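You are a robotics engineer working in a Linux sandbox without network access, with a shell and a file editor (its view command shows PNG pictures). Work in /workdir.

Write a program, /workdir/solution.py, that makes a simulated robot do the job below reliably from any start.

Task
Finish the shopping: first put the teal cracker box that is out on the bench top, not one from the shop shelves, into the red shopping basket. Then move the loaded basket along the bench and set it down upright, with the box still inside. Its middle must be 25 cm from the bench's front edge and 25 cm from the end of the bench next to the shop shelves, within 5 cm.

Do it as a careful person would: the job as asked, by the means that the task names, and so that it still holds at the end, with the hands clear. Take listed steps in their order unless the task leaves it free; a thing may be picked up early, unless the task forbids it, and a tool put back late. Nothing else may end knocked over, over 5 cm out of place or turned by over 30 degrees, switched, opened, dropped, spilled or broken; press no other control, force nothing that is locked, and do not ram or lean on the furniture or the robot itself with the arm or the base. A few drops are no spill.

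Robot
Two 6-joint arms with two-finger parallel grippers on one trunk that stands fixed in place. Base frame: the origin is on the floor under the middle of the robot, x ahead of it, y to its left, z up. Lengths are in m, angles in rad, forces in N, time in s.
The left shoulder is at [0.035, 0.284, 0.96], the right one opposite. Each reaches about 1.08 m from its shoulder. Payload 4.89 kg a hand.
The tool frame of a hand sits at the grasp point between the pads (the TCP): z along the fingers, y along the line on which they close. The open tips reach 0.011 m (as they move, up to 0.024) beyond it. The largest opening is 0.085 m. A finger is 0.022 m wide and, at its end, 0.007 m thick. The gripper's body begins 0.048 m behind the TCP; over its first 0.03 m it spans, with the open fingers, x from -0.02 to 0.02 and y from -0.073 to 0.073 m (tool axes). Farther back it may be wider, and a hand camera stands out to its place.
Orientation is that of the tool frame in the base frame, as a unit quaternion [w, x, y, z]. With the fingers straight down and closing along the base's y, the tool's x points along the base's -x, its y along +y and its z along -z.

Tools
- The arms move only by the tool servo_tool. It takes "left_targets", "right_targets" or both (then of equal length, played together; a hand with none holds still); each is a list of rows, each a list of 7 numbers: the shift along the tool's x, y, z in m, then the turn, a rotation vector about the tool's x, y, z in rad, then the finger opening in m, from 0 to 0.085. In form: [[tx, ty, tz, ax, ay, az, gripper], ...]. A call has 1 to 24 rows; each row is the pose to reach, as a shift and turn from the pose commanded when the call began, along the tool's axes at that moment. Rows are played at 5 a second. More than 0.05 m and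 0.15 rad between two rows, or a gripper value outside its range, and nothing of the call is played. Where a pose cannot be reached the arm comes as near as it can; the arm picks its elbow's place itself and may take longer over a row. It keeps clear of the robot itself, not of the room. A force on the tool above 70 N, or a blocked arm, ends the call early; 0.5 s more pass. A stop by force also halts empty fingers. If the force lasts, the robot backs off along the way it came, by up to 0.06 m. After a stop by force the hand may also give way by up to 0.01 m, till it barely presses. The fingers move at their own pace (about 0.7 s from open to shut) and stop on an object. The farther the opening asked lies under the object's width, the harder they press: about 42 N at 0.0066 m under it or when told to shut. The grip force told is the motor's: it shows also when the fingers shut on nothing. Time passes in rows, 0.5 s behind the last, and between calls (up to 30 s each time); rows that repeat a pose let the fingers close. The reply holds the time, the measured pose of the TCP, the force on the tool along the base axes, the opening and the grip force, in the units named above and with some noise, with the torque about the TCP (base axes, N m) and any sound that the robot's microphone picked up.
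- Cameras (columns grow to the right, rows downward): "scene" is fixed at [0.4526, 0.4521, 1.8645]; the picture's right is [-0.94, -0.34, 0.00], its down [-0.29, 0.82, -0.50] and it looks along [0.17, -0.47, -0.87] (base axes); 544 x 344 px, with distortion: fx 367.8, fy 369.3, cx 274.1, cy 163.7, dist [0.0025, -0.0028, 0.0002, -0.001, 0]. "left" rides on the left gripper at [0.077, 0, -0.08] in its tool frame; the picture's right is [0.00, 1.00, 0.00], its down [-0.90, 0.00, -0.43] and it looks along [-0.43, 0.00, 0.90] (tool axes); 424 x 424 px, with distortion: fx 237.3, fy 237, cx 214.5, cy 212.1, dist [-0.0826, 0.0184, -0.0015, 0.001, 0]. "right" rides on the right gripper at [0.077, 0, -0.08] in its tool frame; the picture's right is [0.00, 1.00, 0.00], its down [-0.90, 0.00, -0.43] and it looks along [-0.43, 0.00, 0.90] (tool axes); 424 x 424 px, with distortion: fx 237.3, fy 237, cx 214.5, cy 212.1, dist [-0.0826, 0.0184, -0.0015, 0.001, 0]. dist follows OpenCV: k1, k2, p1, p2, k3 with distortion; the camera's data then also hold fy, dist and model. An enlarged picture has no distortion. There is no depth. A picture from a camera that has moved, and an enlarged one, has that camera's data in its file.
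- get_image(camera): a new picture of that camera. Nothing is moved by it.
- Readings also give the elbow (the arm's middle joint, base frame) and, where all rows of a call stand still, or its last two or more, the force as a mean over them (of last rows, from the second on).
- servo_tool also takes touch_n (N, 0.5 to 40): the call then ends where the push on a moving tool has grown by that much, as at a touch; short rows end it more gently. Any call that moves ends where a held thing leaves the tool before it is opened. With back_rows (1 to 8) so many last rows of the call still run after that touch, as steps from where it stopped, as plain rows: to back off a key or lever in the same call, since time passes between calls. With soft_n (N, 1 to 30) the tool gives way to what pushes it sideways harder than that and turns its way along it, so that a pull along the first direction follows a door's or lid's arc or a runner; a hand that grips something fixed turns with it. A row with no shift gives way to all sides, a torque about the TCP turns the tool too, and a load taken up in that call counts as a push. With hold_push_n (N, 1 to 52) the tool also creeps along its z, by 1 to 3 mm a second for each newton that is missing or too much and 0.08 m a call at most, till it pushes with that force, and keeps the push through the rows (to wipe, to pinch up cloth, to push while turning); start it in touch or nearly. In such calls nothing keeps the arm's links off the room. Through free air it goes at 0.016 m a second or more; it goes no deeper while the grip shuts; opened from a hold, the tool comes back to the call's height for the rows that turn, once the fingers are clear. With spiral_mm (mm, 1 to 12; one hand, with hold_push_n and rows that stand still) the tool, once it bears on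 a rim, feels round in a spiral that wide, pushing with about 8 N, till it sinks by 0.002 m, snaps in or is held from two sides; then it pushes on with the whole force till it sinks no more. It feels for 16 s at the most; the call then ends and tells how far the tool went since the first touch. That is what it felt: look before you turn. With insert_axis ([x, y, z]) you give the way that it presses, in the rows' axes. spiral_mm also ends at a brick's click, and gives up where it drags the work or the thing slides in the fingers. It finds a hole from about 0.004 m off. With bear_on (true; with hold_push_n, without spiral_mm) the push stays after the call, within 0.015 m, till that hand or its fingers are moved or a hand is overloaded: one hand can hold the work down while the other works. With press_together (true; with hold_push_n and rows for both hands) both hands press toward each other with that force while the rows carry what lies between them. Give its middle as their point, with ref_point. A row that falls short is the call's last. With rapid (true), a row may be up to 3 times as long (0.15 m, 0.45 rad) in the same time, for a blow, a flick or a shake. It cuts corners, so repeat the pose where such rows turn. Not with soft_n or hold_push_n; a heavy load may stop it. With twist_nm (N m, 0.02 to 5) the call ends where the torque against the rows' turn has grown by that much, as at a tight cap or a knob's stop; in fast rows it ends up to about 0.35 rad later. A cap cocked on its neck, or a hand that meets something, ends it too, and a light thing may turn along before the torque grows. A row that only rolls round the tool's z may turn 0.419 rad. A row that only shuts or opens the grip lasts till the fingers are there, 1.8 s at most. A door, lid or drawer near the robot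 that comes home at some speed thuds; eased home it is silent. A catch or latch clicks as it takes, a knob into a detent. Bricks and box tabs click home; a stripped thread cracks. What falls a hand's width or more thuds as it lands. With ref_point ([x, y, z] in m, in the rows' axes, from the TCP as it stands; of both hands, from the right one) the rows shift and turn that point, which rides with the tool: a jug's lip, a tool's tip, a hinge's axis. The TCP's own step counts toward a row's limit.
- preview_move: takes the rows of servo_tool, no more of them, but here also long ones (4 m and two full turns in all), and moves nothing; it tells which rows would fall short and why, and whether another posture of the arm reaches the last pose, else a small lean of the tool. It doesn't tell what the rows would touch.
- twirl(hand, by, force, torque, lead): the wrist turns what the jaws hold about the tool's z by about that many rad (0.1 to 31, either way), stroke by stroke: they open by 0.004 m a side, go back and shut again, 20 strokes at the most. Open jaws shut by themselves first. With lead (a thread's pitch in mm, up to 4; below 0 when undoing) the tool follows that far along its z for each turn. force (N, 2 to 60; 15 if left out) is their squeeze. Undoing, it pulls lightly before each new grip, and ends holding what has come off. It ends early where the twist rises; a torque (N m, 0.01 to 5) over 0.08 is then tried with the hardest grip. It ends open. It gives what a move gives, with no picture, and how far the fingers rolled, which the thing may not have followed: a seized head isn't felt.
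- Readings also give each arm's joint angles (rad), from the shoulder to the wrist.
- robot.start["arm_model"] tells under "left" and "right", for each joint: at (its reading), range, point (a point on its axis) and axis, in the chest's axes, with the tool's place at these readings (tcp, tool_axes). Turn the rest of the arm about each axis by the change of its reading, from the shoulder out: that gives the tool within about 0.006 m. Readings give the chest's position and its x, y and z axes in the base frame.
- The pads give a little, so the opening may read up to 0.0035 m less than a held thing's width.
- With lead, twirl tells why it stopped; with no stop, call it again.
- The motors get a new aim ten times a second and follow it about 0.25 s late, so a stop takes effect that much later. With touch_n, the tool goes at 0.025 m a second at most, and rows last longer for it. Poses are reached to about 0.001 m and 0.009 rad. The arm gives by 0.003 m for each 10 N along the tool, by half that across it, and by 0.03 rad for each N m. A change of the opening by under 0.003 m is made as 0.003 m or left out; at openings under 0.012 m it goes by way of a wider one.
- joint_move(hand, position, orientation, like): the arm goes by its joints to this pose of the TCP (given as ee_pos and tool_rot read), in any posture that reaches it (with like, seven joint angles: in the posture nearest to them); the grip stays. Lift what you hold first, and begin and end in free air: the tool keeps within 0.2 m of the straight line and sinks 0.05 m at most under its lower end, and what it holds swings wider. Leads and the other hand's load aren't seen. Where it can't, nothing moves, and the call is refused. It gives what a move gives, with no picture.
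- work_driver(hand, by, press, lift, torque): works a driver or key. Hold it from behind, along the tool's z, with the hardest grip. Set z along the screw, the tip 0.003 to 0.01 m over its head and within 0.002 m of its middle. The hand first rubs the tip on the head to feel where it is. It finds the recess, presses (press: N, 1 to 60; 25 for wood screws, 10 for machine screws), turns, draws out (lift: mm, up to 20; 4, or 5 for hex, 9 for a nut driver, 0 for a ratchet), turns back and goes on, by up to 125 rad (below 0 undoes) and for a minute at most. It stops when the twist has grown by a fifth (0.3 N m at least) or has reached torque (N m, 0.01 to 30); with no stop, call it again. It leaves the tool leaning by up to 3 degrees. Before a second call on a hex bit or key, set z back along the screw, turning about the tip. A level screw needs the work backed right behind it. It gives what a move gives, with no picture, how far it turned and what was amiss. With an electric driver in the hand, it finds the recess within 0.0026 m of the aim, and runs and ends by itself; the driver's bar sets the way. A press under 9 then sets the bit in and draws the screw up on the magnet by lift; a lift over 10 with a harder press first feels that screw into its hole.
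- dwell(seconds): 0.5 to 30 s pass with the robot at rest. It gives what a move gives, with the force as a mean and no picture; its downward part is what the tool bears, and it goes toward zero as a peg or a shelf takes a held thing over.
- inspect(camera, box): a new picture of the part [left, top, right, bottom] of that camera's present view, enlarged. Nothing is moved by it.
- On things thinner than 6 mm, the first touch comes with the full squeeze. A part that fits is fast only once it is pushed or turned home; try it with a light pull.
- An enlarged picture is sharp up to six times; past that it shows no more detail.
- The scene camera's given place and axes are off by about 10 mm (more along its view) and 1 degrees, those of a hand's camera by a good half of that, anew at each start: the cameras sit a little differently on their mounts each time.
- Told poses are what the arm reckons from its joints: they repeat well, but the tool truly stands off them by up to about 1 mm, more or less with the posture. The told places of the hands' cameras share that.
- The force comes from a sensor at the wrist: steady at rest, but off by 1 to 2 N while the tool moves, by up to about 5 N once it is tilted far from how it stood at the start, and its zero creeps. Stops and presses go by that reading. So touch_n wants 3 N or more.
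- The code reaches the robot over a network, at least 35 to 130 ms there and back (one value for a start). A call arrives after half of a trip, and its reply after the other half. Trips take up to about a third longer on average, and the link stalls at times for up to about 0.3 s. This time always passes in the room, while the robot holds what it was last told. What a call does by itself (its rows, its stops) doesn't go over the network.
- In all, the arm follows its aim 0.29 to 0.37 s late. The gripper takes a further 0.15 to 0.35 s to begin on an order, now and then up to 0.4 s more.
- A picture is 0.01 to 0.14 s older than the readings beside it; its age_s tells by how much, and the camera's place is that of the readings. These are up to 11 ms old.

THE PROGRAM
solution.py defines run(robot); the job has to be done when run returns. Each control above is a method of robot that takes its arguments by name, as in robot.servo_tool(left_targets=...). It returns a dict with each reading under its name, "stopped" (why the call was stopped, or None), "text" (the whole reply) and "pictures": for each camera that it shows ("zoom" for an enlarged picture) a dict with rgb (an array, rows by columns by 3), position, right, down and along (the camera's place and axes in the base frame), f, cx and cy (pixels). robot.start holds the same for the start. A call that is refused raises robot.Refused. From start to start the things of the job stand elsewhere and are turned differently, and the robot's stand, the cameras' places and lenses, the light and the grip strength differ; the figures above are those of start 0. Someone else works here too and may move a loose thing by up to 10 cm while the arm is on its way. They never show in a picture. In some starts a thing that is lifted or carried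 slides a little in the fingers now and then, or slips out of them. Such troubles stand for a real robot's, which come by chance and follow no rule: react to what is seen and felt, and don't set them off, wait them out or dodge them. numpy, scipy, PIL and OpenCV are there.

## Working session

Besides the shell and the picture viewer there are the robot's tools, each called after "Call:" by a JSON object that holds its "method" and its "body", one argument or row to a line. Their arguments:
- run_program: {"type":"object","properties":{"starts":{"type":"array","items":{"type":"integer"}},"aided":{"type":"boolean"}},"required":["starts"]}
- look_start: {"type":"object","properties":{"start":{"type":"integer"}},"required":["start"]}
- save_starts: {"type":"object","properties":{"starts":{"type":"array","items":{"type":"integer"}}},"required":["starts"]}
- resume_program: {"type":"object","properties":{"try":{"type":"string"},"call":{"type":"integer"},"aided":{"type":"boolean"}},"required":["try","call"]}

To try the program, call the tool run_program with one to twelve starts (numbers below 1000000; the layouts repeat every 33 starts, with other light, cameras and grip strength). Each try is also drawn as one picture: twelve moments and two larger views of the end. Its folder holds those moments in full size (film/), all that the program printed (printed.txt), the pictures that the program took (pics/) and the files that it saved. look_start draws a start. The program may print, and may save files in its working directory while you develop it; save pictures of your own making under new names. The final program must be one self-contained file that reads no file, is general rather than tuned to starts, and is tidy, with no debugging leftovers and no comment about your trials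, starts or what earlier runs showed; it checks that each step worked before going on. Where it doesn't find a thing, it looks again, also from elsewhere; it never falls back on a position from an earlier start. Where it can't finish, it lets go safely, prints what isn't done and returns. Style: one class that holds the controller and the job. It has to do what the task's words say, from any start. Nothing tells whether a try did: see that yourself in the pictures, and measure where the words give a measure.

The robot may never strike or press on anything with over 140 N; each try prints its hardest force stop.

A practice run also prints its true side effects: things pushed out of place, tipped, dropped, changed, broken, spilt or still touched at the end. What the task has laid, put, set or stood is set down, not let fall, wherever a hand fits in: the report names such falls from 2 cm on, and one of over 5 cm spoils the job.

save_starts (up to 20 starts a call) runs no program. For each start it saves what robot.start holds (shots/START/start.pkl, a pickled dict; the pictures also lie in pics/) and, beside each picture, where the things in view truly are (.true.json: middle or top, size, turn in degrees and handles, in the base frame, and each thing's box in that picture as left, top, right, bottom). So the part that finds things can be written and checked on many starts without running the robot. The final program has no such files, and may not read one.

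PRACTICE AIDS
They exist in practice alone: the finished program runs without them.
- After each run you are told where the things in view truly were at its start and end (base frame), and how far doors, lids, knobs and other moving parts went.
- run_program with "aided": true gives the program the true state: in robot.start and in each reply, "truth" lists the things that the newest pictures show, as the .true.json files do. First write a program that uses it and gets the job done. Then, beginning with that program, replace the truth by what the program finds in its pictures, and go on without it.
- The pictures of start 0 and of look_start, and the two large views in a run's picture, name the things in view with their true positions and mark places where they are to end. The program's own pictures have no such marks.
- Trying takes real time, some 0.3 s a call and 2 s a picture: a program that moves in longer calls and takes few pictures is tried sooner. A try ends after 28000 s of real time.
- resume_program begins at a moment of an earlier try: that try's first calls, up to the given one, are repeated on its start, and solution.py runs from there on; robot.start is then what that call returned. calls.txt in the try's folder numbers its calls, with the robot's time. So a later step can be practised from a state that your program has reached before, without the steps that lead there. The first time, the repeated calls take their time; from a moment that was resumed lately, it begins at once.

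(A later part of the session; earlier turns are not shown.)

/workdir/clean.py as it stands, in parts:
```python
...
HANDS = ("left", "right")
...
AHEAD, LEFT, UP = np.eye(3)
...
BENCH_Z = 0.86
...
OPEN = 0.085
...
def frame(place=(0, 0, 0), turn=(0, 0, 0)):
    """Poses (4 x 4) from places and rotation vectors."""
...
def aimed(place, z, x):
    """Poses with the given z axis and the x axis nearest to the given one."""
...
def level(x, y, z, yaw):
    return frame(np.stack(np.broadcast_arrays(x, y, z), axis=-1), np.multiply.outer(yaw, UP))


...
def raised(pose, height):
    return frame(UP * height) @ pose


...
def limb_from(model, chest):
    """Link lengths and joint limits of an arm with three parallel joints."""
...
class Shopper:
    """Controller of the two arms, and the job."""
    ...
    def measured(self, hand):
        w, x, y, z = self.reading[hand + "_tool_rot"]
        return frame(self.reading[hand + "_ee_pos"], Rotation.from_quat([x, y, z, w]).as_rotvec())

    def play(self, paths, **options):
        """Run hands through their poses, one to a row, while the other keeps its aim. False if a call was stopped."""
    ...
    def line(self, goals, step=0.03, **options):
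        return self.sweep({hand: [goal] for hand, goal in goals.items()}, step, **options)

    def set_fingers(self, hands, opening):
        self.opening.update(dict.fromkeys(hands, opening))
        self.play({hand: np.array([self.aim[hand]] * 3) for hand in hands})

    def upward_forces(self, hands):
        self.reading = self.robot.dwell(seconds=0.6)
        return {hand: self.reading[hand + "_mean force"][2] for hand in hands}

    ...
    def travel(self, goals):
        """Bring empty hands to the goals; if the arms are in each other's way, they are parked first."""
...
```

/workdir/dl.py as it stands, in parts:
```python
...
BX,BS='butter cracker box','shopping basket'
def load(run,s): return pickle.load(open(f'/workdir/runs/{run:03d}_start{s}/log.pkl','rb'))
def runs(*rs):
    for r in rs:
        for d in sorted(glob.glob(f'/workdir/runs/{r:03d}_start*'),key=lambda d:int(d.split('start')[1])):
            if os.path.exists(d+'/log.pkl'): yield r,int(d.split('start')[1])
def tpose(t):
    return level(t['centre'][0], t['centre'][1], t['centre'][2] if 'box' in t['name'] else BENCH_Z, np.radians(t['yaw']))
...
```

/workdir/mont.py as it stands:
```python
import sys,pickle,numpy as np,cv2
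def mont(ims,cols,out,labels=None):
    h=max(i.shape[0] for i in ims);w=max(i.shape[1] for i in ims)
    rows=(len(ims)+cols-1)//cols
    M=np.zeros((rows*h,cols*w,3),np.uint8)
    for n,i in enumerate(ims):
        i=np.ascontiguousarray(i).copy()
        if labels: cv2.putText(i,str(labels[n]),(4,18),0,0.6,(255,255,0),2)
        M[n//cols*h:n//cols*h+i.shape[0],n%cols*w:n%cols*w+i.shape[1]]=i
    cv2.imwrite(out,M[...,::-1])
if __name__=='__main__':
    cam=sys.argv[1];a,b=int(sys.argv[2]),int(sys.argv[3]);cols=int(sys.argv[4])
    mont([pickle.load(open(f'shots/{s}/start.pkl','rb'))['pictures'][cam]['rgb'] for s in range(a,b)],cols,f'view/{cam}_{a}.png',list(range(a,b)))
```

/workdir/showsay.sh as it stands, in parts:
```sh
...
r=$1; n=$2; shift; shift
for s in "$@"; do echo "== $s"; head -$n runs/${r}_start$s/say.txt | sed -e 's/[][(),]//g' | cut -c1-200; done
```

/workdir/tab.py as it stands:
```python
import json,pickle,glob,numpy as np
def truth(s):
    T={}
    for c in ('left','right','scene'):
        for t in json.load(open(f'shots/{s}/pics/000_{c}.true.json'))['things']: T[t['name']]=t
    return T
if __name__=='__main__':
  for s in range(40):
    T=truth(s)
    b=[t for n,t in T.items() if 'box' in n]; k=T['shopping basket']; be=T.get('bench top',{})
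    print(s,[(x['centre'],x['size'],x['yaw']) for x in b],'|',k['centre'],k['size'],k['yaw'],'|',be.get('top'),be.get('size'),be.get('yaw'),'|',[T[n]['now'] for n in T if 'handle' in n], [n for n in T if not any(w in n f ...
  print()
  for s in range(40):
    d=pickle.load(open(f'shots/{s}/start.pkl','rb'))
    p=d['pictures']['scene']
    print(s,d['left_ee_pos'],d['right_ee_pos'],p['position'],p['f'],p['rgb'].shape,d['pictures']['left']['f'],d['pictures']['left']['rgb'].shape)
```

```bash
cd /workdir; for s in 1039 1042 1043 1048 1051; do echo == $s; grep -v sight runs/019_start$s/say.txt | sed -e 's/[][(),]//g' | sed -n 6,26p | cut -c1-190 | grep -v "find_things\|confirm" | head -16; done
```

```text
== 1039
  60.2 grip_box      r:Fz0.7 w0.0511 g16.4 box 0.659 -0.53 0.966 -17 0.212 0.656 -0.529 0.966 163.0 0 bas 0.746 -0.084 0.86 -177 0.748 -0.087 0.975 -177.0 0
  60.2 look_again    r:Fz0.7 w0.0511 g16.4 box 0.659 -0.53 0.966 -17 0.212 0.656 -0.529 0.966 163.0 0 bas 0.746 -0.084 0.86 -177 0.748 -0.087 0.975 -177.0 0
   stop stopped in row 9 right hand: the held thing left the tool; the commanded pose is now the None
  63.1 bring         r:Fz-1.4 w0.0451 g0.1 box 0.659 -0.53 0.966 -17 0.212 0.653 -0.526 0.966 163.0 0 bas 0.749 -0.081 0.86 -177 0.748 -0.087 0.975 -177.0 0
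  64.3 set_down      r:Fz-1.4 w0.0451 g0.0 box 0.659 -0.53 1.133 -17 0.212 0.653 -0.526 0.966 163.0 0 bas 0.749 -0.081 0.86 -177 0.748 -0.087 0.975 -177.0 0
  68.1 let_go        box 0.659 -0.53 1.133 -17 0.212 0.653 -0.526 0.966 163.0 0 bas 0.749 -0.081 0.86 -177 0.748 -0.087 0.975 -177.0 0
  98.6 look_again    box 0.655 -0.526 0.966 -16 0.212 0.653 -0.526 0.966 163.0 0 bas 0.749 -0.082 0.86 -177 0.748 -0.087 0.975 -177.0 0
 105.6 reach_for     r:Fz-1.8 w0.0851 g0.0 box 0.655 -0.526 0.966 -16 0.212 0.653 -0.526 0.966 163.0 0 bas 0.749 -0.082 0.86 -177 0.748 -0.087 0.975 -177.0 0
 110.1 grip_box      r:Fz1.2 w0.0511 g17.7 box 0.655 -0.526 0.966 -16 0.212 0.653 -0.525 0.966 163.0 0 bas 0.749 -0.082 0.86 -177 0.748 -0.087 0.975 -177.0 0
 110.1 look_again    r:Fz1.2 w0.0511 g17.7 box 0.655 -0.526 0.966 -16 0.212 0.653 -0.525 0.966 163.0 0 bas 0.749 -0.082 0.86 -177 0.748 -0.087 0.975 -177.0 0
 114.3 bring         r:Fz-5.9 w0.0507 g17.6 box 0.655 -0.526 0.966 -16 0.212 0.655 -0.525 1.24 164.0 2 bas 0.748 -0.082 0.86 -176 0.748 -0.087 0.975 -177.0 0
 114.3 look_again    r:Fz-5.9 w0.0507 g17.6 box 0.655 -0.526 0.966 -16 0.212 0.655 -0.525 1.24 164.0 2 bas 0.748 -0.082 0.86 -176 0.748 -0.087 0.975 -177.0 0
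   stop stopped in row 10 right hand: the held thing left the tool; the commanded pose is now th thud
 117.7 bring         r:Fz-0.9 w0.0455 g0.0 box 0.655 -0.526 0.966 -16 0.212 0.795 -0.503 0.916 -100.0 76 bas 0.749 -0.082 0.86 -177 0.748 -0.087 0.975 -177.0 0
 118.9 set_down      r:Fz-1.0 w0.0455 g0.1 box 0.657 -0.33 1.241 -8 0.212 0.787 -0.49 0.901 -99.0 90 bas 0.749 -0.082 0.86 -177 0.748 -0.087 0.975 -177.0 0
 122.7 let_go        box 0.657 -0.33 1.241 -8 0.212 0.787 -0.49 0.901 -99.0 90 bas 0.749 -0.082 0.86 -177 0.748 -0.087 0.975 -177.0 0
== 1042
  60.5 grip_box      r:Fz2.8 w0.0509 g18.5 box 0.661 -0.405 0.966 13 0.212 0.663 -0.405 0.966 -167.0 0 bas 0.777 -0.107 0.86 15 0.775 -0.112 0.975 -165.0 0
  60.5 look_again    r:Fz2.8 w0.0509 g18.5 box 0.661 -0.405 0.966 13 0.212 0.663 -0.405 0.966 -167.0 0 bas 0.777 -0.107 0.86 15 0.775 -0.112 0.975 -165.0 0
   stop stopped in row 14 right hand: the held thing left the tool; the commanded pose is now th thud
  64.3 bring         r:Fz-0.2 w0.0451 g0.0 box 0.661 -0.405 0.966 13 0.212 0.392 -0.425 0.822 -11.0 177 bas 0.779 -0.115 0.86 15 0.775 -0.112 0.975 -165.0 0
   stop  thud thud
  65.5 set_down      r:Fz0.0 w0.0451 g0.0 box 0.661 -0.405 1.241 13 0.212 -0.202 -0.496 0.063 116.0 90 bas 0.779 -0.115 0.86 15 0.775 -0.112 0.975 -165.0 0
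  69.1 let_go        box 0.661 -0.405 1.241 13 0.212 -0.202 -0.496 0.063 116.0 90 bas 0.779 -0.115 0.86 15 0.775 -0.112 0.975 -165.0 0
 128.4 let_go        box 0.661 -0.405 1.241 13 0.212 -0.202 -0.496 0.063 116.0 90 bas 0.779 -0.111 0.86 15 0.775 -0.112 0.975 -165.0 0
 214.0 let_go        box 0.661 -0.405 1.241 13 0.212 -0.202 -0.496 0.063 116.0 90 bas 0.775 -0.107 0.86 15 0.775 -0.112 0.975 -165.0 0
 279.7 let_go        box 0.661 -0.405 1.241 13 0.212 -0.202 -0.496 0.063 116.0 90 bas 0.777 -0.109 0.86 15 0.775 -0.112 0.975 -165.0 0
 354.5 let_go        box 0.661 -0.405 1.241 13 0.212 -0.202 -0.496 0.063 116.0 90 bas 0.776 -0.107 0.86 15 0.775 -0.112 0.975 -165.0 0
 363.5 park          box 0.661 -0.405 1.241 13 0.212 -0.202 -0.496 0.063 116.0 90 bas 0.776 -0.107 0.86 15 0.775 -0.112 0.975 -165.0 0
corner 0.513 0.593 0.86 
== 1043
  51.6 grip_box      r:Fz0.4 w0.0512 g18.0 box 0.547 -0.454 0.966 92 0.212 0.547 -0.453 0.966 -88.0 0 bas 0.699 0.084 0.86 -163 0.701 0.084 0.975 -163.0 0
  51.6 look_again    r:Fz0.4 w0.0512 g18.0 box 0.547 -0.454 0.966 92 0.212 0.547 -0.453 0.966 -88.0 0 bas 0.699 0.084 0.86 -163 0.701 0.084 0.975 -163.0 0
  55.6 bring         r:Fz-4.6 w0.0508 g17.1 box 0.547 -0.454 0.966 92 0.212 0.547 -0.451 1.234 -88.0 1 bas 0.698 0.084 0.86 -163 0.701 0.084 0.975 -163.0 0
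  55.6 look_again    r:Fz-4.6 w0.0508 g17.1 box 0.547 -0.454 0.966 92 0.212 0.548 -0.451 1.234 -88.0 1 bas 0.698 0.084 0.86 -163 0.701 0.084 0.975 -163.0 0
   stop stopped in row 9 right hand: the held thing left the tool; the commanded pose is now the thud
  58.4 bring         r:Fz-0.4 w0.0451 g0.1 box 0.547 -0.454 0.966 92 0.212 0.553 -0.187 0.925 -178.0 90 bas 0.698 0.085 0.86 -163 0.702 0.088 0.975 -163.0 0
  59.6 set_down      r:Fz-0.5 w0.0451 g0.0 box 0.565 -0.331 1.241 84 0.212 0.557 -0.186 0.923 2.0 90 bas 0.698 0.085 0.86 -163 0.702 0.088 0.975 -163.0 0
  63.1 let_go        box 0.565 -0.331 1.241 84 0.212 0.557 -0.186 0.923 2.0 90 bas 0.698 0.085 0.86 -163 0.702 0.088 0.975 -163.0 0
  89.5 look_again    box 0.558 -0.191 0.924 93 0.127 0.557 -0.186 0.923 2.0 90 bas 0.699 0.088 0.86 -164 0.702 0.088 0.975 -163.0 0
  99.6 reach_for     r:Fz-0.1 w0.0852 g0.0 box 0.559 -0.185 0.924 92 0.127 0.557 -0.186 0.923 2.0 90 bas 0.699 0.088 0.86 -164 0.702 0.088 0.975 -163.0 0
 103.4 grip_box      r:Fz0.2 w0.0508 g17.7 box 0.559 -0.185 0.924 92 0.127 0.559 -0.186 0.923 2.0 90 bas 0.699 0.088 0.86 -164 0.702 0.088 0.975 -163.0 0
 103.4 look_again    r:Fz0.2 w0.0508 g17.7 box 0.559 -0.185 0.924 92 0.127 0.559 -0.186 0.923 4.0 90 bas 0.699 0.088 0.86 -164 0.702 0.088 0.975 -163.0 0
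 107.8 bring         r:Fz-4.6 w0.0508 g16.9 box 0.559 -0.185 0.924 92 0.127 0.519 -0.303 1.197 93.0 99 bas 0.699 0.088 0.86 -163 0.7 0.093 0.975 -163.0 0
 107.8 look_again    r:Fz-4.6 w0.0508 g16.9 box 0.559 -0.185 0.924 92 0.127 0.519 -0.303 1.197 93.0 99 bas 0.699 0.088 0.86 -163 0.7 0.093 0.975 -163.0 0
 113.4 bring         r:Fz-3.9 w0.0508 g17.0 box 0.559 -0.185 0.924 92 0.127 0.66 0.014 1.196 17.0 99 bas 0.698 0.094 0.86 -163 0.7 0.093 0.975 -163.0 0
 113.4 look_again    r:Fz-3.9 w0.0508 g17.0 box 0.559 -0.185 0.924 92 0.127 0.66 0.014 1.196 17.0 99 bas 0.698 0.094 0.86 -163 0.7 0.093 0.975 -163.0 0
== 1048
  45.9 grip_box      r:Fz-0.2 w0.0503 g23.6 box 0.498 -0.593 0.966 97 0.212 0.497 -0.592 0.966 -83.0 0 bas 0.753 0.082 0.86 73 0.756 0.079 0.975 -107.0 0
  45.9 look_again    r:Fz-0.2 w0.0503 g23.6 box 0.498 -0.593 0.966 97 0.212 0.497 -0.592 0.966 -83.0 0 bas 0.753 0.082 0.86 73 0.756 0.079 0.975 -107.0 0
  49.9 bring         r:Fz-5.6 w0.0503 g23.4 box 0.498 -0.593 0.966 97 0.212 0.498 -0.592 1.24 -83.0 0 bas 0.753 0.082 0.86 73 0.756 0.079 0.975 -107.0 0
  49.9 look_again    r:Fz-5.6 w0.0503 g23.4 box 0.498 -0.593 0.966 97 0.212 0.498 -0.592 1.24 -83.0 0 bas 0.753 0.082 0.86 73 0.756 0.079 0.975 -107.0 0
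   stop stopped in row 13 right hand: the held thing left the tool; the commanded pose is now th thud
  53.5 bring         r:Fz-1.1 w0.0464 g0.1 box 0.498 -0.593 0.966 97 0.212 0.552 -0.433 0.966 -62.0 0 bas 0.753 0.083 0.86 73 0.756 0.079 0.975 -107.0 0
  54.7 set_down      r:Fz-1.2 w0.0464 g0.1 box 0.568 -0.385 1.241 124 0.212 0.552 -0.433 0.966 -62.0 0 bas 0.753 0.083 0.86 73 0.756 0.079 0.975 -107.0 0
  58.3 let_go        box 0.568 -0.385 1.241 124 0.212 0.552 -0.433 0.966 -62.0 0 bas 0.753 0.083 0.86 73 0.756 0.079 0.975 -107.0 0
  90.1 look_again    box 0.554 -0.432 0.966 118 0.212 0.552 -0.433 0.966 -62.0 0 bas 0.753 0.083 0.86 73 0.756 0.079 0.975 -107.0 0
  96.7 reach_for     r:Fz-0.7 w0.0852 g0.1 box 0.552 -0.434 0.966 118 0.212 0.552 -0.433 0.966 -62.0 0 bas 0.753 0.083 0.86 73 0.756 0.079 0.975 -107.0 0
 100.2 grip_box      r:Fz-0.3 w0.0503 g24.3 box 0.552 -0.434 0.966 118 0.212 0.552 -0.433 0.966 -62.0 0 bas 0.753 0.083 0.86 73 0.756 0.079 0.975 -107.0 0
 100.2 look_again    r:Fz-0.3 w0.0503 g24.3 box 0.552 -0.434 0.966 118 0.212 0.552 -0.433 0.966 -62.0 0 bas 0.753 0.083 0.86 73 0.756 0.079 0.975 -107.0 0
 104.2 bring         r:Fz-5.6 w0.05 g23.2 box 0.552 -0.434 0.966 118 0.212 0.552 -0.434 1.241 -62.0 0 bas 0.754 0.083 0.86 73 0.756 0.079 0.975 -107.0 0
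 104.2 look_again    r:Fz-5.6 w0.05 g23.2 box 0.552 -0.434 0.966 118 0.212 0.552 -0.434 1.241 -62.0 0 bas 0.754 0.083 0.86 73 0.756 0.079 0.975 -107.0 0
 109.8 bring         r:Fz-4.9 w0.05 g23.9 box 0.552 -0.434 0.966 118 0.212 0.696 -0.02 1.233 -2.0 1 bas 0.754 0.084 0.86 73 0.756 0.079 0.975 -107.0 0
 109.8 look_again    r:Fz-4.9 w0.05 g23.9 box 0.552 -0.434 0.966 118 0.212 0.696 -0.02 1.233 -2.0 1 bas 0.754 0.084 0.86 73 0.756 0.079 0.975 -107.0 0
== 1051
  60.5 grip_box      r:Fz2.7 w0.0509 g19.1 box 0.665 -0.288 0.966 80 0.212 0.664 -0.289 0.966 80.0 0 bas 0.788 0.064 0.86 77 0.794 0.064 0.975 78.0 0
  60.5 look_again    r:Fz2.7 w0.0509 g19.1 box 0.665 -0.288 0.966 80 0.212 0.664 -0.289 0.966 80.0 0 bas 0.788 0.064 0.86 77 0.794 0.064 0.975 78.0 0
   stop stopped in row 12 right hand: the held thing left the tool; the commanded pose is now th thud
  63.9 bring         r:Fz0.0 w0.0464 g0.1 box 0.665 -0.288 0.966 80 0.212 0.802 -0.315 0.888 79.0 90 bas 0.795 0.066 0.86 78 0.794 0.064 0.975 78.0 0
  65.1 set_down      r:Fz0.1 w0.0464 g0.1 box 0.665 -0.288 1.219 80 0.212 0.802 -0.315 0.888 79.0 90 bas 0.795 0.066 0.86 78 0.794 0.064 0.975 78.0 0
  68.8 let_go        box 0.665 -0.288 1.219 80 0.212 0.802 -0.315 0.888 79.0 90 bas 0.795 0.066 0.86 78 0.794 0.064 0.975 78.0 0
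  90.0 let_go        box 0.802 -0.314 0.888 169 0.055 0.802 -0.315 0.888 79.0 90 bas 0.795 0.066 0.86 78 0.794 0.064 0.975 78.0 0
 125.3 let_go        box 0.802 -0.315 0.888 169 0.055 0.802 -0.315 0.888 79.0 90 bas 0.794 0.067 0.86 78 0.794 0.064 0.975 78.0 0
 162.9 let_go        box 0.803 -0.314 0.888 168 0.055 0.802 -0.315 0.888 79.0 90 bas 0.793 0.068 0.86 78 0.794 0.064 0.975 78.0 0
 195.3 let_go        box 0.802 -0.314 0.888 169 0.055 0.802 -0.315 0.888 79.0 90 bas 0.793 0.068 0.86 78 0.794 0.064 0.975 78.0 0
 200.9 park          box 0.802 -0.314 0.888 169 0.055 0.802 -0.315 0.888 79.0 90 bas 0.793 0.068 0.86 78 0.794 0.064 0.975 78.0 0
corner 0.513 0.641 0.86 
```

View /workdir/runs/019_start1042/film.png

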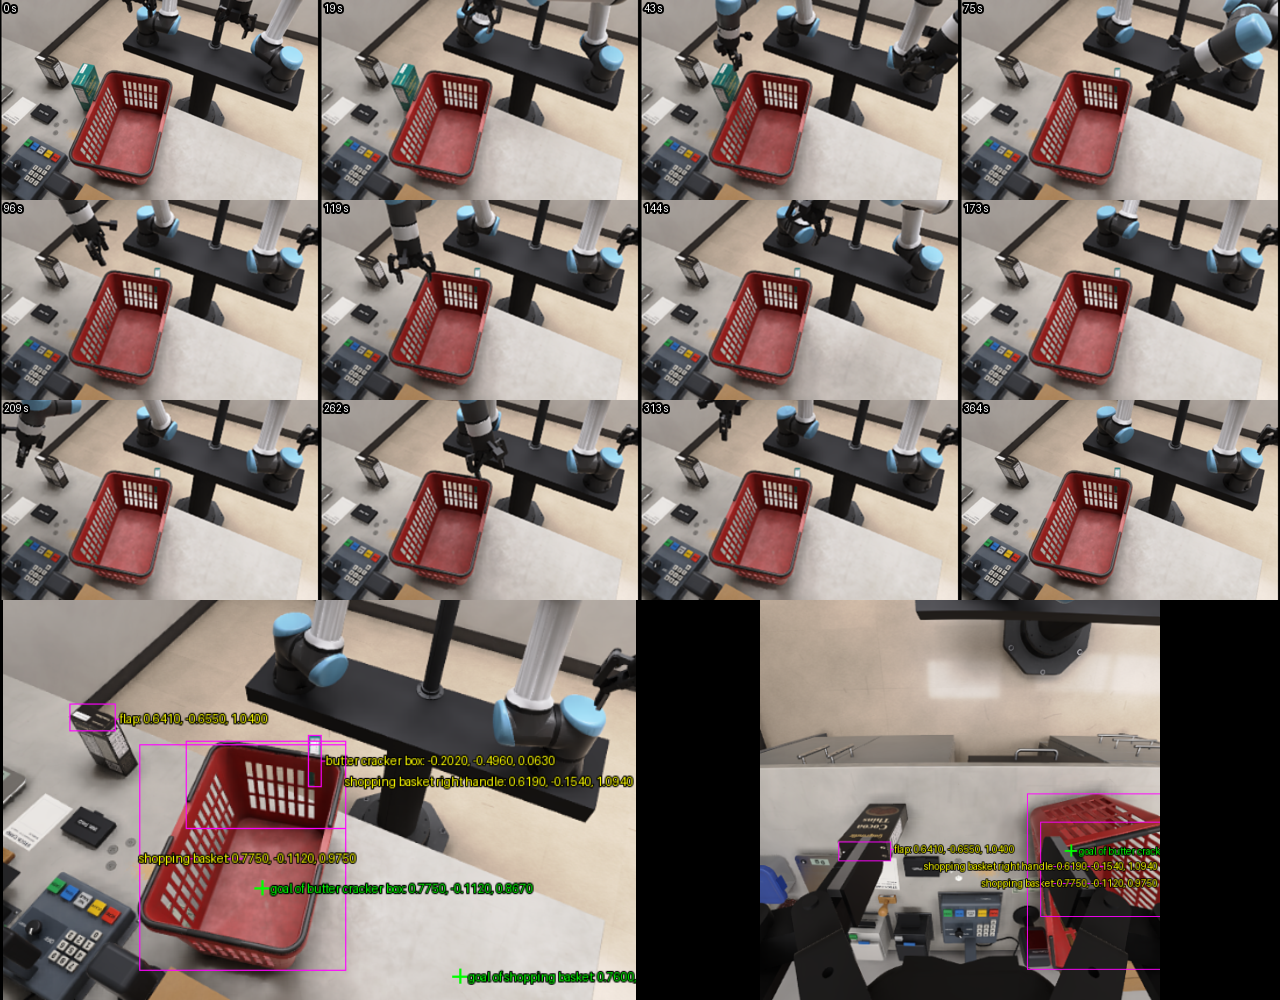

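```bash
cd /workdir; cat > slips.py <<'E'
from dl import *
for r,s in runs(*map(int,sys.argv[1:])):
    L=load(r,s)
    if 'calls' not in L: continue
    C=L['calls']
    for i,c in enumerate(C):
        rd=c['reading']
        if rd.get('stopped') and 'left the tool' in rd['stopped']:
            M=lambda rd:frame(rd['right_ee_pos'],Rotation.from_quat(np.roll(rd['right_tool_rot'],-1)).as_rotvec())
            j=max(k for k in range(i) if 'set_fingers' in C[k]['by'])
            g=M(C[j]['reading']); m=M(rd); T0=C[j]['truth'].get(BX); T1=C[min(i+4,len(C)-1)]['truth'].get(BX)
            if not T0: print(r,s,'slip'); continue
            z=m[:3,2]
            b=tpose(T0); rel=(np.linalg.inv(b)@g)[:3,3]*1e3
            print(r,s,f"call {i+1} lean {np.degrees(np.arccos(-z[2])):.0f} toward {np.degrees(np.arctan2(z[1],z[0])):.0f} tcp in box {rel.round(0)} t {rd['time']-C[j]['reading']['time']:.1f} moved {(m-g)[:3,3].round(2)} end-hand {(np.array(T1['centre'])-m[:3,3])[:2].round(2)} z {T1['centre'][2]} tilt {T1.get('tilt')} g {C[j]['reading']['right_grasp_force']}")
E
python3 slips.py 5 6 7 8 9 10 11 12 13 14 15 16 17 18 19; grep -l "slipped" runs/*/printed.txt; ls runs | cut -c1-3 | uniq -c
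```

```text
18 2 call 55 lean 15 toward 82 tcp in box [-0. -2. 40.] t 13.2 moved [-0.    0.03  0.13] end-hand [-0.   -0.01] z 0.927 tilt 90 g 19.4
19 1039 call 30 lean 15 toward -16 tcp in box [-3.  0. 85.] t 2.9 moved [0.   0.   0.17] end-hand [-0.01  0.  ] z 0.966 tilt 0 g 16.4
19 1039 call 57 lean 15 toward -9 tcp in box [-2.  1. 85.] t 7.6 moved [0.   0.2  0.27] end-hand [ 0.13 -0.16] z 0.901 tilt 90 g 17.7
19 1042 call 31 lean 25 toward 13 tcp in box [ 2. -0. 90.] t 3.8 moved [0.   0.   0.27] end-hand [-0.86 -0.09] z 0.063 tilt 90 g 18.5
19 1043 call 31 lean 25 toward 85 tcp in box [ 1.  0. 90.] t 6.8 moved [0.02 0.12 0.27] end-hand [-0.01  0.14] z 0.923 tilt 90 g 18.0
19 1048 call 30 lean 35 toward -56 tcp in box [ 1.  1. 96.] t 7.6 moved [0.07 0.21 0.27] end-hand [-0.02 -0.05] z 0.966 tilt 0 g 23.6
19 1051 call 29 lean 35 toward 79 tcp in box [ 2. -0. 96.] t 3.4 moved [0.   0.   0.25] end-hand [ 0.14 -0.03] z 0.888 tilt 90 g 19.1
runs/013_start37/printed.txt
runs/019_start1039/printed.txt
runs/019_start1042/printed.txt
runs/019_start1043/printed.txt
runs/019_start1048/printed.txt
runs/019_start1051/printed.txt
      1 002
      1 004
      1 005
      1 006
      1 007
     12 008
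     12 009
     12 010
      3 011
     12 012
     12 013
      1 014
      1 015
      1 016
      8 017
      3 018
     12 019
```

```bash
cd /workdir; python3 - <<'E'
import pickle, numpy as np
exec(open('clean.py').read())
s=pickle.load(open('shots/0/start.pkl','rb'))
for h in HANDS:
    m=s['arm_model'][h]
    for k in ('at','range','point','axis','tcp'): print(h,k,np.round(m[k],3).tolist())
    print(limb_from(m,np.array(s['chest position'])))
E
python3 -c "import mujoco" ; nproc; for r in 017 018; do for d in runs/${r}_*; do echo $d; grep -h "find_things" $d/say.txt | sed -e 's/[][(),]//g' | cut -c1-150; done; done 2>/dev/null | tail -32
```

```text
left at [0.184, -0.168, 0.0, 1.364, 1.194, 1.571, 0.183]
left range [[-2.967, 2.967], [-1.658, 1.955], [0.0, 0.0], [0.035, 2.862], [-1.152, 4.765], [-2.967, 2.967], [-3.054, 3.054]]
left point [[0.06, 0.42, 0.0], [0.035, 0.284, 0.0], [0.035, 0.284, 0.0], [-0.011, 0.426, 0.419], [0.347, 0.36, 0.563], [0.324, 0.235, 0.563], [0.422, 0.216, 0.462]]
left axis [[0.0, 0.0, -1.0], [0.183, 0.983, 0.0], [0.0, 0.0, 0.0], [0.183, 0.983, 0.0], [-0.183, -0.983, 0.0], [0.983, -0.183, -0.001], [0.001, -0.001, 1.0]]
left tcp [0.422, 0.216, 0.32]
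Limb(base=array([0.0598, 0.4201, 0.96  ]), upper=np.float64(0.4249928362730863), fore=np.float64(0.39198275472196786), offset=np.float64(-0.13404068450191547), wrist=np.float64(0.09999368000000002), hand=np.float64(0.24208133999999998), limits=array([[-1.4       ,  1.4       ],
       [-1.65806   ,  1.95477   ],
       [ 0.03491   ,  2.86234   ],
       [-0.1       ,  3.4       ],
       [-1.15      ,  1.15      ],
       [-3.00851505,  3.00851505]]))
right at [0.396, -0.201, 0.0, 1.389, 1.189, 1.571, 0.395]
right range [[-2.967, 2.967], [-1.658, 1.955], [0.0, 0.0], [0.035, 2.862], [-1.152, 4.765], [-2.967, 2.967], [-3.054, 3.054]]
right point [[0.06, -0.42, 0.0], [0.007, -0.293, 0.0], [0.007, -0.293, 0.0], [-0.021, -0.446, 0.416], [0.314, -0.306, 0.563], [0.266, -0.189, 0.563], [0.358, -0.15, 0.463]]
right axis [[0.0, 0.0, 1.0], [-0.385, 0.923, 0.0], [0.0, 0.0, 0.0], [-0.385, 0.923, 0.0], [0.385, -0.923, 0.0], [-0.923, -0.385, -0.001], [0.001, 0.0, -1.0]]
right tcp [0.358, -0.15, 0.321]
Limb(base=array([ 0.0598, -0.4199,  0.96  ]), upper=np.float64(0.42497493739618797), fore=np.float64(0.3921041298953382), offset=np.float64(0.1339608709643218), wrist=np.float64(0.10007322999999999), hand=np.float64(0.24207092), limits=array([[-1.4       ,  1.4       ],
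       [-1.65806   ,  1.95477   ],
       [ 0.03491   ,  2.86234   ],
       [-0.1       ,  3.4       ],
       [-1.15      ,  1.15      ],
       [-3.00851505,  3.00851505]]))
2
 370.3 find_things   box 0.527 -0.06 1.241 72 0.212 0.281 -0.53 0.028 -4.0 90 bas 0.647 0.132 0.86 -6 0.644 0.134 0.975 174.0 0
 431.4 find_things   box 0.527 -0.06 1.241 72 0.212 0.281 -0.53 0.028 -4.0 90 bas 0.647 0.131 0.86 -6 0.644 0.134 0.975 174.0 0
 494.6 find_things   box 0.527 -0.06 1.241 72 0.212 0.281 -0.53 0.028 -4.0 90 bas 0.645 0.138 0.86 -6 0.644 0.134 0.975 174.0 0
 560.0 find_things   box 0.527 -0.06 1.241 72 0.212 0.281 -0.53 0.028 -4.0 90 bas 0.648 0.132 0.86 -6 0.644 0.134 0.975 174.0 0
 628.0 find_things   box 0.527 -0.06 1.241 72 0.212 0.281 -0.53 0.028 -4.0 90 bas 0.645 0.137 0.86 -6 0.644 0.134 0.975 174.0 0
 693.2 find_things   box 0.527 -0.06 1.241 72 0.212 0.281 -0.53 0.028 -4.0 90 bas 0.646 0.137 0.86 -6 0.644 0.134 0.975 174.0 0
 756.5 find_things   box 0.527 -0.06 1.241 72 0.212 0.281 -0.53 0.028 -4.0 90 bas 0.648 0.133 0.86 -6 0.644 0.134 0.975 174.0 0
runs/017_start4
  37.0 find_things   box 0.633 -0.275 0.966 51 0.212 0.633 -0.274 0.966 50.0 0 bas 0.737 0.067 0.86 93 0.746 0.061 0.975 -87.0 0
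 100.0 find_things   box 0.67 -0.319 0.924 101 0.127 0.668 -0.318 0.923 10.0 90 bas 0.751 0.063 0.86 93 0.746 0.061 0.975 -87.0 0
 169.0 find_things   box 0.758 0.062 0.924 86 0.127 0.749 0.066 0.927 158.0 90 bas 0.75 0.06 0.86 93 0.746 0.061 0.975 -87.0 0
 229.8 find_things   box 0.712 0.447 0.924 86 0.127 0.711 0.439 0.927 28.0 90 bas 0.708 0.441 0.86 93 0.708 0.434 0.975 -87.0 0
runs/017_start7
  32.9 find_things   box 0.592 -0.374 0.966 36 0.212 0.592 -0.373 0.966 37.0 0 bas 0.7 0.125 0.86 85 0.698 0.126 0.975 85.0 0
  78.8 find_things   box 0.667 0.081 0.924 83 0.127 0.665 0.087 0.927 -23.0 90 bas 0.698 0.127 0.86 85 0.696 0.127 0.975 85.0 0
 132.8 find_things   box 0.629 0.406 0.924 84 0.127 0.63 0.403 0.927 24.0 90 bas 0.66 0.447 0.86 84 0.662 0.444 0.975 85.0 0
runs/018_start1
  27.6 find_things   box 0.513 -0.372 0.966 -28 0.212 0.512 -0.372 0.966 153.0 0 bas 0.606 0.068 0.86 107 0.609 0.066 0.975 -73.0 0
  82.0 find_things   box 0.747 -0.205 0.924 4 0.127 0.748 -0.205 0.924 -150.0 90 bas 0.608 0.069 0.86 107 0.609 0.066 0.975 -73.0 0
 145.4 find_things   box 0.611 0.067 0.924 80 0.127 0.61 0.067 0.927 37.0 90 bas 0.608 0.068 0.86 107 0.609 0.066 0.975 -73.0 0
 199.1 find_things   box 0.717 0.452 0.924 79 0.127 0.719 0.453 0.927 36.0 90 bas 0.715 0.451 0.86 106 0.718 0.451 0.975 -74.0 0
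runs/018_start2
  36.7 find_things   box 0.653 -0.268 0.966 -97 0.212 0.652 -0.268 0.966 -97.0 0 bas 0.654 0.073 0.86 98 0.655 0.07 0.975 98.0 0
  86.0 find_things   box 0.647 0.034 0.924 96 0.127 0.644 0.031 0.927 -133.0 90 bas 0.657 0.071 0.86 97 0.655 0.069 0.975 97.0 0
 135.6 find_things   box 0.644 0.049 0.924 81 0.127 0.642 0.048 0.927 -134.0 90 bas 0.656 0.072 0.86 98 0.655 0.069 0.975 97.0 0
 194.3 find_things   box 0.658 0.072 0.924 81 0.127 0.656 0.07 0.927 -2.0 90 bas 0.656 0.072 0.86 98 0.655 0.069 0.975 97.0 0
 259.1 find_things   box 0.765 0.457 0.924 81 0.127 0.761 0.455 0.927 -12.0 90 bas 0.759 0.459 0.86 97 0.759 0.457 0.975 97.0 0
runs/018_start7
  32.6 find_things   box 0.592 -0.374 0.966 -144 0.212 0.592 -0.373 0.966 37.0 0 bas 0.699 0.125 0.86 85 0.698 0.126 0.975 85.0 0
  78.9 find_things   box 0.663 0.081 0.924 84 0.127 0.661 0.087 0.928 -8.0 90 bas 0.7 0.126 0.86 85 0.698 0.127 0.975 85.0 0
 140.2 find_things   box 0.703 0.122 0.924 86 0.127 0.7 0.125 0.927 -28.0 90 bas 0.7 0.125 0.86 85 0.698 0.127 0.975 85.0 0
 196.5 find_things   box 0.663 0.446 0.924 84 0.127 0.663 0.442 0.927 -5.0 90 bas 0.662 0.446 0.86 85 0.662 0.443 0.975 85.0 0
```

View /workdir/runs/019_start1051/film.png

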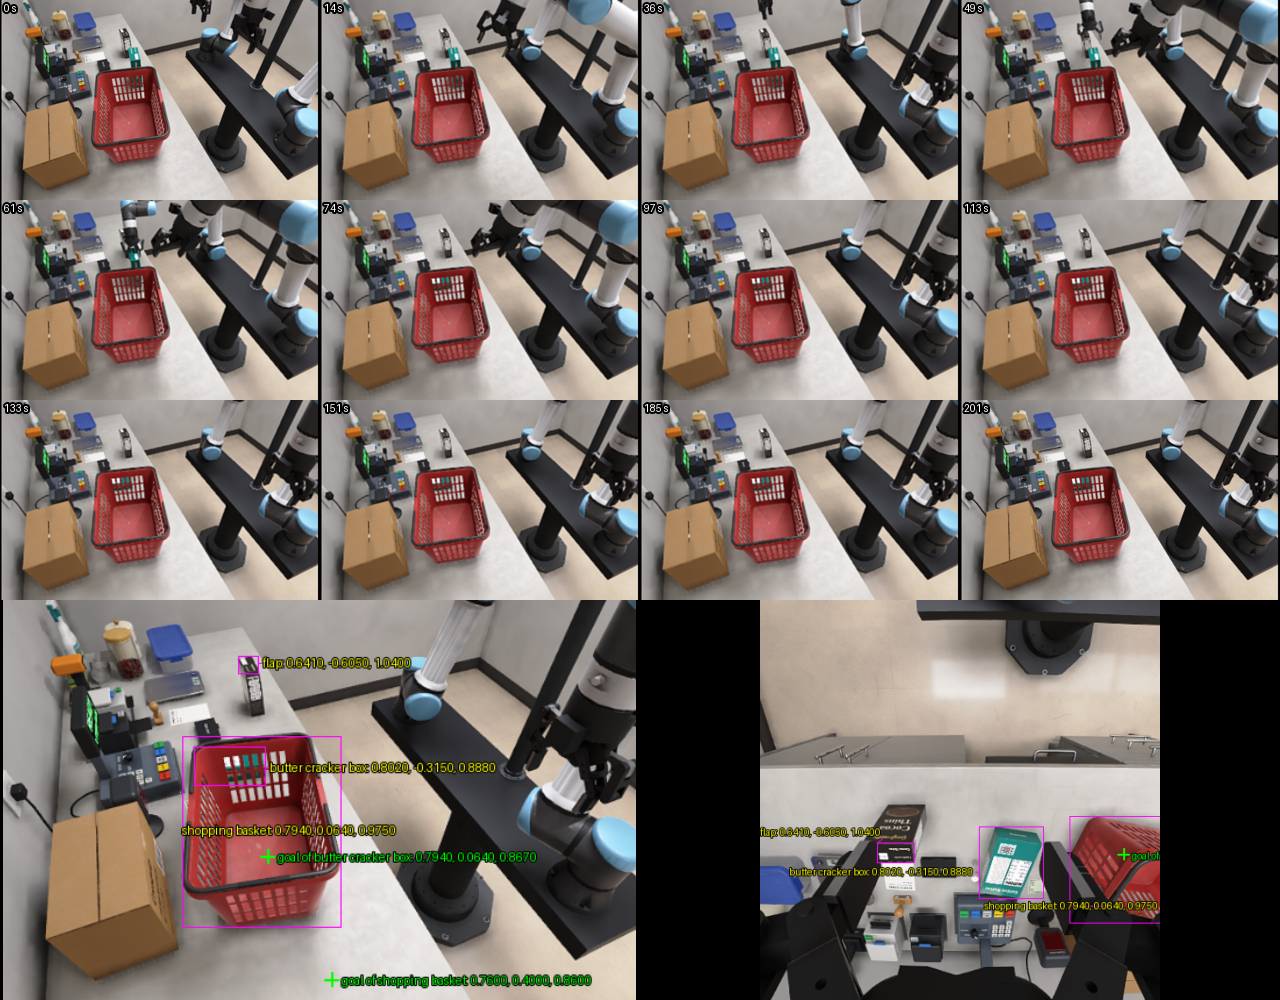

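```bash
cd /workdir; grep -n "" runs/019_start1051/calls.txt | sed -n 28,42p; mkdir -p exp; cat > exp/head.py <<'E'

def run(robot):
    import pickle
    L = pickle.load(open('/workdir/runs/019_start1051/log.pkl', 'rb'))
    T = {}
    class Proxy:
        start = {**L['start'], **robot.start}; Refused = robot.Refused
        def __getattr__(self, name):
            def call(**k):
                r = getattr(robot, name)(**k)
                for t in r.get('truth', []): T[t['name']] = t
                if r.get('stopped') or r.get('heard'): print('   stop', (r['stopped'] or '')[:70], r.get('heard'))
                return r
            return call
    S = Shopper(Proxy()); S.corner = L['corner']; S.basket = L['log'][-1]['basket']
    for e in L['log']: S.mount[e['hand']] = e['mount']
    def say(tag):
        t = T['butter cracker box']; r = S.reading
        print(tag, r['time'], r['right_ee_pos'], r.get('right_mean force', r['right_force']), r['right_gripper_width'], r['right_grasp_force'], t['centre'], t['yaw'], t.get('tilt'))
    EXP(S, T, say)
E
cat > exp/e1.py <<'E'

def EXP(S, T, say):
    box = level(0.802, -0.315, BENCH_Z + 0.0275, np.radians(-11))
    press = box @ aimed(UP * (0.0275 + 0.011), -UP, -LEFT)
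    S.travel({'right': raised(press, 0.2)})
    S.line({'right': raised(press, 0.015)}); say('over')
    S.upward_forces(['right']); say('zero')
    S.line({'right': raised(press, -0.02)}, 0.004, touch_n=5); say('touch')
    goal = level(0.66, -0.36, BENCH_Z + 0.0275, 0)
    S.line({'right': goal @ np.linalg.inv(box) @ S.aim['right']}, 0.015, hold_push_n=10); say('dragged')
    S.aim['right'] = S.measured('right')
    S.upward_forces(['right']); say('rest')
    S.line({'right': raised(S.aim['right'], 0.05)}); say('up')
    t = T['butter cracker box']; box = level(*t['centre'], np.radians(t['yaw'] - 90))
    lean = np.radians(15)
    tool = aimed([0, 0, 0], np.array([0, np.sin(lean), -np.cos(lean)]), -LEFT) @ frame([-0.0, 0, -0.011])
    tip = box @ frame([0, -0.0635 - 0.011, 0.0275 - 0.012]) @ tool
    S.line({'right': frame([0, -0.015, 0.06]) @ tip}); S.line({'right': frame([0, -0.015, 0]) @ tip}); 
    S.upward_forces(['right']); say('beside')
    S.line({'right': frame([0, 0.01, 0]) @ tip}, 0.004); S.upward_forces(['right']); say('pushed')
    for k in range(4):
        S.line({'right': frame([0, 0.008, 0.008]) @ S.aim['right']}, 0.004); S.upward_forces(['right']); say('lift')
E
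cat clean.py exp/head.py exp/e1.py > solution.py
```

```text
28:28 60.7 s get_image
29:29 63.9 s servo_tool
30:30 65.1 s dwell
31:31 67.0 s servo_tool
32:32 68.8 s servo_tool
33:33 73.7 s servo_tool
34:34 74.7 s servo_tool
35:35 74.8 s get_image
36:36 77.1 s servo_tool
37:37 77.2 s get_image
38:38 82.6 s servo_tool
39:39 86.0 s servo_tool
40:40 86.1 s get_image
41:41 90.0 s servo_tool
42:42 90.1 s get_image
```

Call:
{"method": "resume_program", "body": {
  "try": "019_start1051",
  "call": 32,
  "aided": true
}}

```text
start 1051: the program ran to its end; ended at 110 s after 21 calls; force stops 0; side effects: none; picture: runs/020_start1051/film.png
truly, at the start (base frame, m): butter cracker box middle [0.664, -0.289, 0.966], turned 80.0 degrees; shopping basket middle [0.794, 0.064, 0.975], turned 78.0 degrees
truly, at the end (base frame, m): butter cracker box middle [0.678, -0.33, 0.888], turned 88.0 degrees; shopping basket middle [0.794, 0.064, 0.975], turned 78.0 degrees; coin middle [0.815, -0.428, 0.861], turned 76.0 degrees; ink pad lid middle [0.833, -0.525, 0.876], turned to -0.0 degrees (shut 0.0, open 180.0); ink pad middle [0.834, -0.525, 0.865], turned -90.0 degrees; shopping basket right handle middle [0.828, 0.222, 1.094], turned to 90.0 degrees (shut 90.0, open -12.0); cash drawer middle [0.667, -0.18, 0.749], slid to 0.0 (shut 0.0, open 0.27); total key middle [0.995, -0.408, 0.915], slid to -0.0 (shut 0.0, open 0.003); no sale key middle [0.995, -0.37, 0.915], slid to -0.0 (shut 0.0, open 0.003); cash key middle [0.995, -0.446, 0.915], slid to -0.0 (shut 0.0, open 0.003); clear key middle [0.995, -0.332, 0.915], slid to -0.0 (shut 0.0, open 0.003); void key middle [0.995, -0.294, 0.915], slid to -0.0 (shut 0.0, open 0.003); shopping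 basket left handle middle [0.758, -0.094, 1.094], turned to 90.0 degrees (shut 90.0, open -12.0); stock card middle [0.875, -0.66, 0.86], turned -93.0 degrees; five dollar bill middle [0.925, -0.15, 0.86], its own corners [[0.887, -0.075, 0.86], [0.897, -0.23, 0.86], [0.963, -0.226, 0.86], [0.952, -0.07, 0.861]], 100% lying open; 0 key middle [1.041, -0.292, 0.915], slid to -0.0 (shut 0.0, open 0.003)
truly, parts that move: shopping basket right handle turns from 90 (shut) to -12 (open) degrees: 90 at the start, 90 to 90 on the way, 90 at the end; shopping basket left handle turns from 90 (shut) to -12 (open) degrees: 90 at the start, 90 to 90 on the way, 90 at the end; flap turns from 0 (shut) to 170 (open) degrees: -0 at the start, -0 to -0 on the way, -0 at the end; ink pad lid turns from 0 (shut) to 180 (open) degrees: -0 at the start, -0 to -0 on the way, -0 at the end; clear key slides from 0 (shut) to 3 (open) mm: -0 at the start, -0 to -0 on the way, -0 at the end; no sale key slides from 0 (shut) to 3 (open) mm: -0 at the start, -0 to -0 on the way, -0 at the end; void key slides from 0 (shut) to 3 (open) mm: -0 at the start, -0 to -0 on the way, -0 at the end; total key slides from 0 (shut) to 3 (open) mm: -0 at the start, -0 to -0 on the way, -0 at the end
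over 80.1 [0.8026, -0.3144, 0.9412] [-0.3, 0.4, 0.4] 0.0851 0.1 [0.802, -0.315, 0.888] 79.0 90
zero 81.3 [0.8025, -0.3144, 0.9414] [-0.18, 0.53, 0.34] 0.0851 0.1 [0.802, -0.315, 0.888] 79.0 90
   stop stopped in row 9 (right hand): the force on the tool changed by as muc None
touch 83.8 [0.8023, -0.3143, 0.9258] [0.0, 0.3, 1.9] 0.0851 0.2 [0.802, -0.315, 0.887] 79.0 90
dragged 87.5 [0.6628, -0.3593, 0.9221] [5.3, 2.5, 9.6] 0.0863 2.3 [0.679, -0.353, 0.886] 87.0 90
rest 88.8 [0.6628, -0.3593, 0.9222] [4.83, 2.26, 9.88] 0.0863 2.0 [0.679, -0.353, 0.886] 87.0 90
up 90.1 [0.6613, -0.3598, 0.9677] [0.1, 0.2, -0.4] 0.0851 0.0 [0.678, -0.354, 0.888] 87.0 90
beside 94.5 [0.672, -0.4467, 0.9099] [0.1, 0.04, 0.72] 0.0851 0.0 [0.678, -0.354, 0.888] 87.0 90
pushed 98.4 [0.6719, -0.4217, 0.91] [0.04, -1.75, 0.76] 0.0851 0.0 [0.678, -0.345, 0.888] 87.0 90
lift 101.4 [0.672, -0.4139, 0.9168] [0.06, -0.21, 0.0] 0.0851 0.1 [0.678, -0.337, 0.888] 87.0 90
lift 104.3 [0.6726, -0.4059, 0.9253] [-0.21, 0.13, -0.28] 0.0851 0.1 [0.678, -0.33, 0.888] 88.0 90
lift 107.2 [0.6723, -0.3978, 0.9338] [-0.1, -0.23, -0.54] 0.0851 0.0 [0.678, -0.33, 0.888] 88.0 90
lift 110.1 [0.6727, -0.3897, 0.9415] [-0.05, 0.23, 0.09] 0.0851 0.1 [0.678, -0.33, 0.888] 88.0 90
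```

```bash
cd /workdir; cat runs/020_start1051/calls.txt | tail -22 | head -9; cat > exp/e2.py <<'E'

def EXP(S, T, say):
    # edge frame: origin at the near top edge, x into the box, z up
    box = level(0.678, -0.354, BENCH_Z + 0.0275, np.radians(-3))
    edge = box @ level(0, 0.0635, 0.0275, -np.pi / 2)
    lean = np.radians(17)
    z = np.array([np.sin(lean), 0, -np.cos(lean)]); n = np.array([np.cos(lean), 0, np.sin(lean)])
    tool = aimed(-UP * OPEN * np.sin(lean) + n * OPEN / 2 - 0.011 * z, z, -LEFT)
    P = lambda du, dz: edge @ frame([du, 0, dz]) @ tool
    S.line({'right': P(-0.012, 0.06)}); S.line({'right': P(-0.012, 0.006)}); S.upward_forces(['right']); say('beside')
    S.line({'right': P(0.004, 0.006)}, 0.005); say('pushed')
    S.line({'right': P(0.004, -0.02)}, 0.004, touch_n=10); S.upward_forces(['right']); say('pressed')
    S.set_fingers(['right'], 0.079); S.upward_forces(['right']); say('shut')
    pivot = edge @ frame([0.131, 0, -0.055])
    for k in range(6):
        start = S.measured('right'); S.aim['right'] = start
        a = np.radians(np.linspace(0, 12, 7)[1:])
        path = pivot @ frame(np.outer(a, [0.015, 0, 0]), np.outer(a, LEFT)) @ np.linalg.inv(pivot) @ start
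        pivot = pivot @ frame([0.015 * a[-1], 0, 0])
        S.play({'right': path}, hold_push_n=6, insert_axis=(start[:3, :3].T @ -UP).tolist()); say('rolled %d' % (12 * k + 12))
        if k == 0: print(S.reading['text'][:600])
E
cat clean.py exp/head.py exp/e2.py > solution.py
```

```text
32 68.8 s servo_tool
33 74.3 s servo_tool
34 77.4 s servo_tool
35 80.1 s servo_tool
36 81.3 s dwell
37 83.8 s servo_tool
38 87.5 s servo_tool
39 88.8 s dwell
40 90.1 s servo_tool
```

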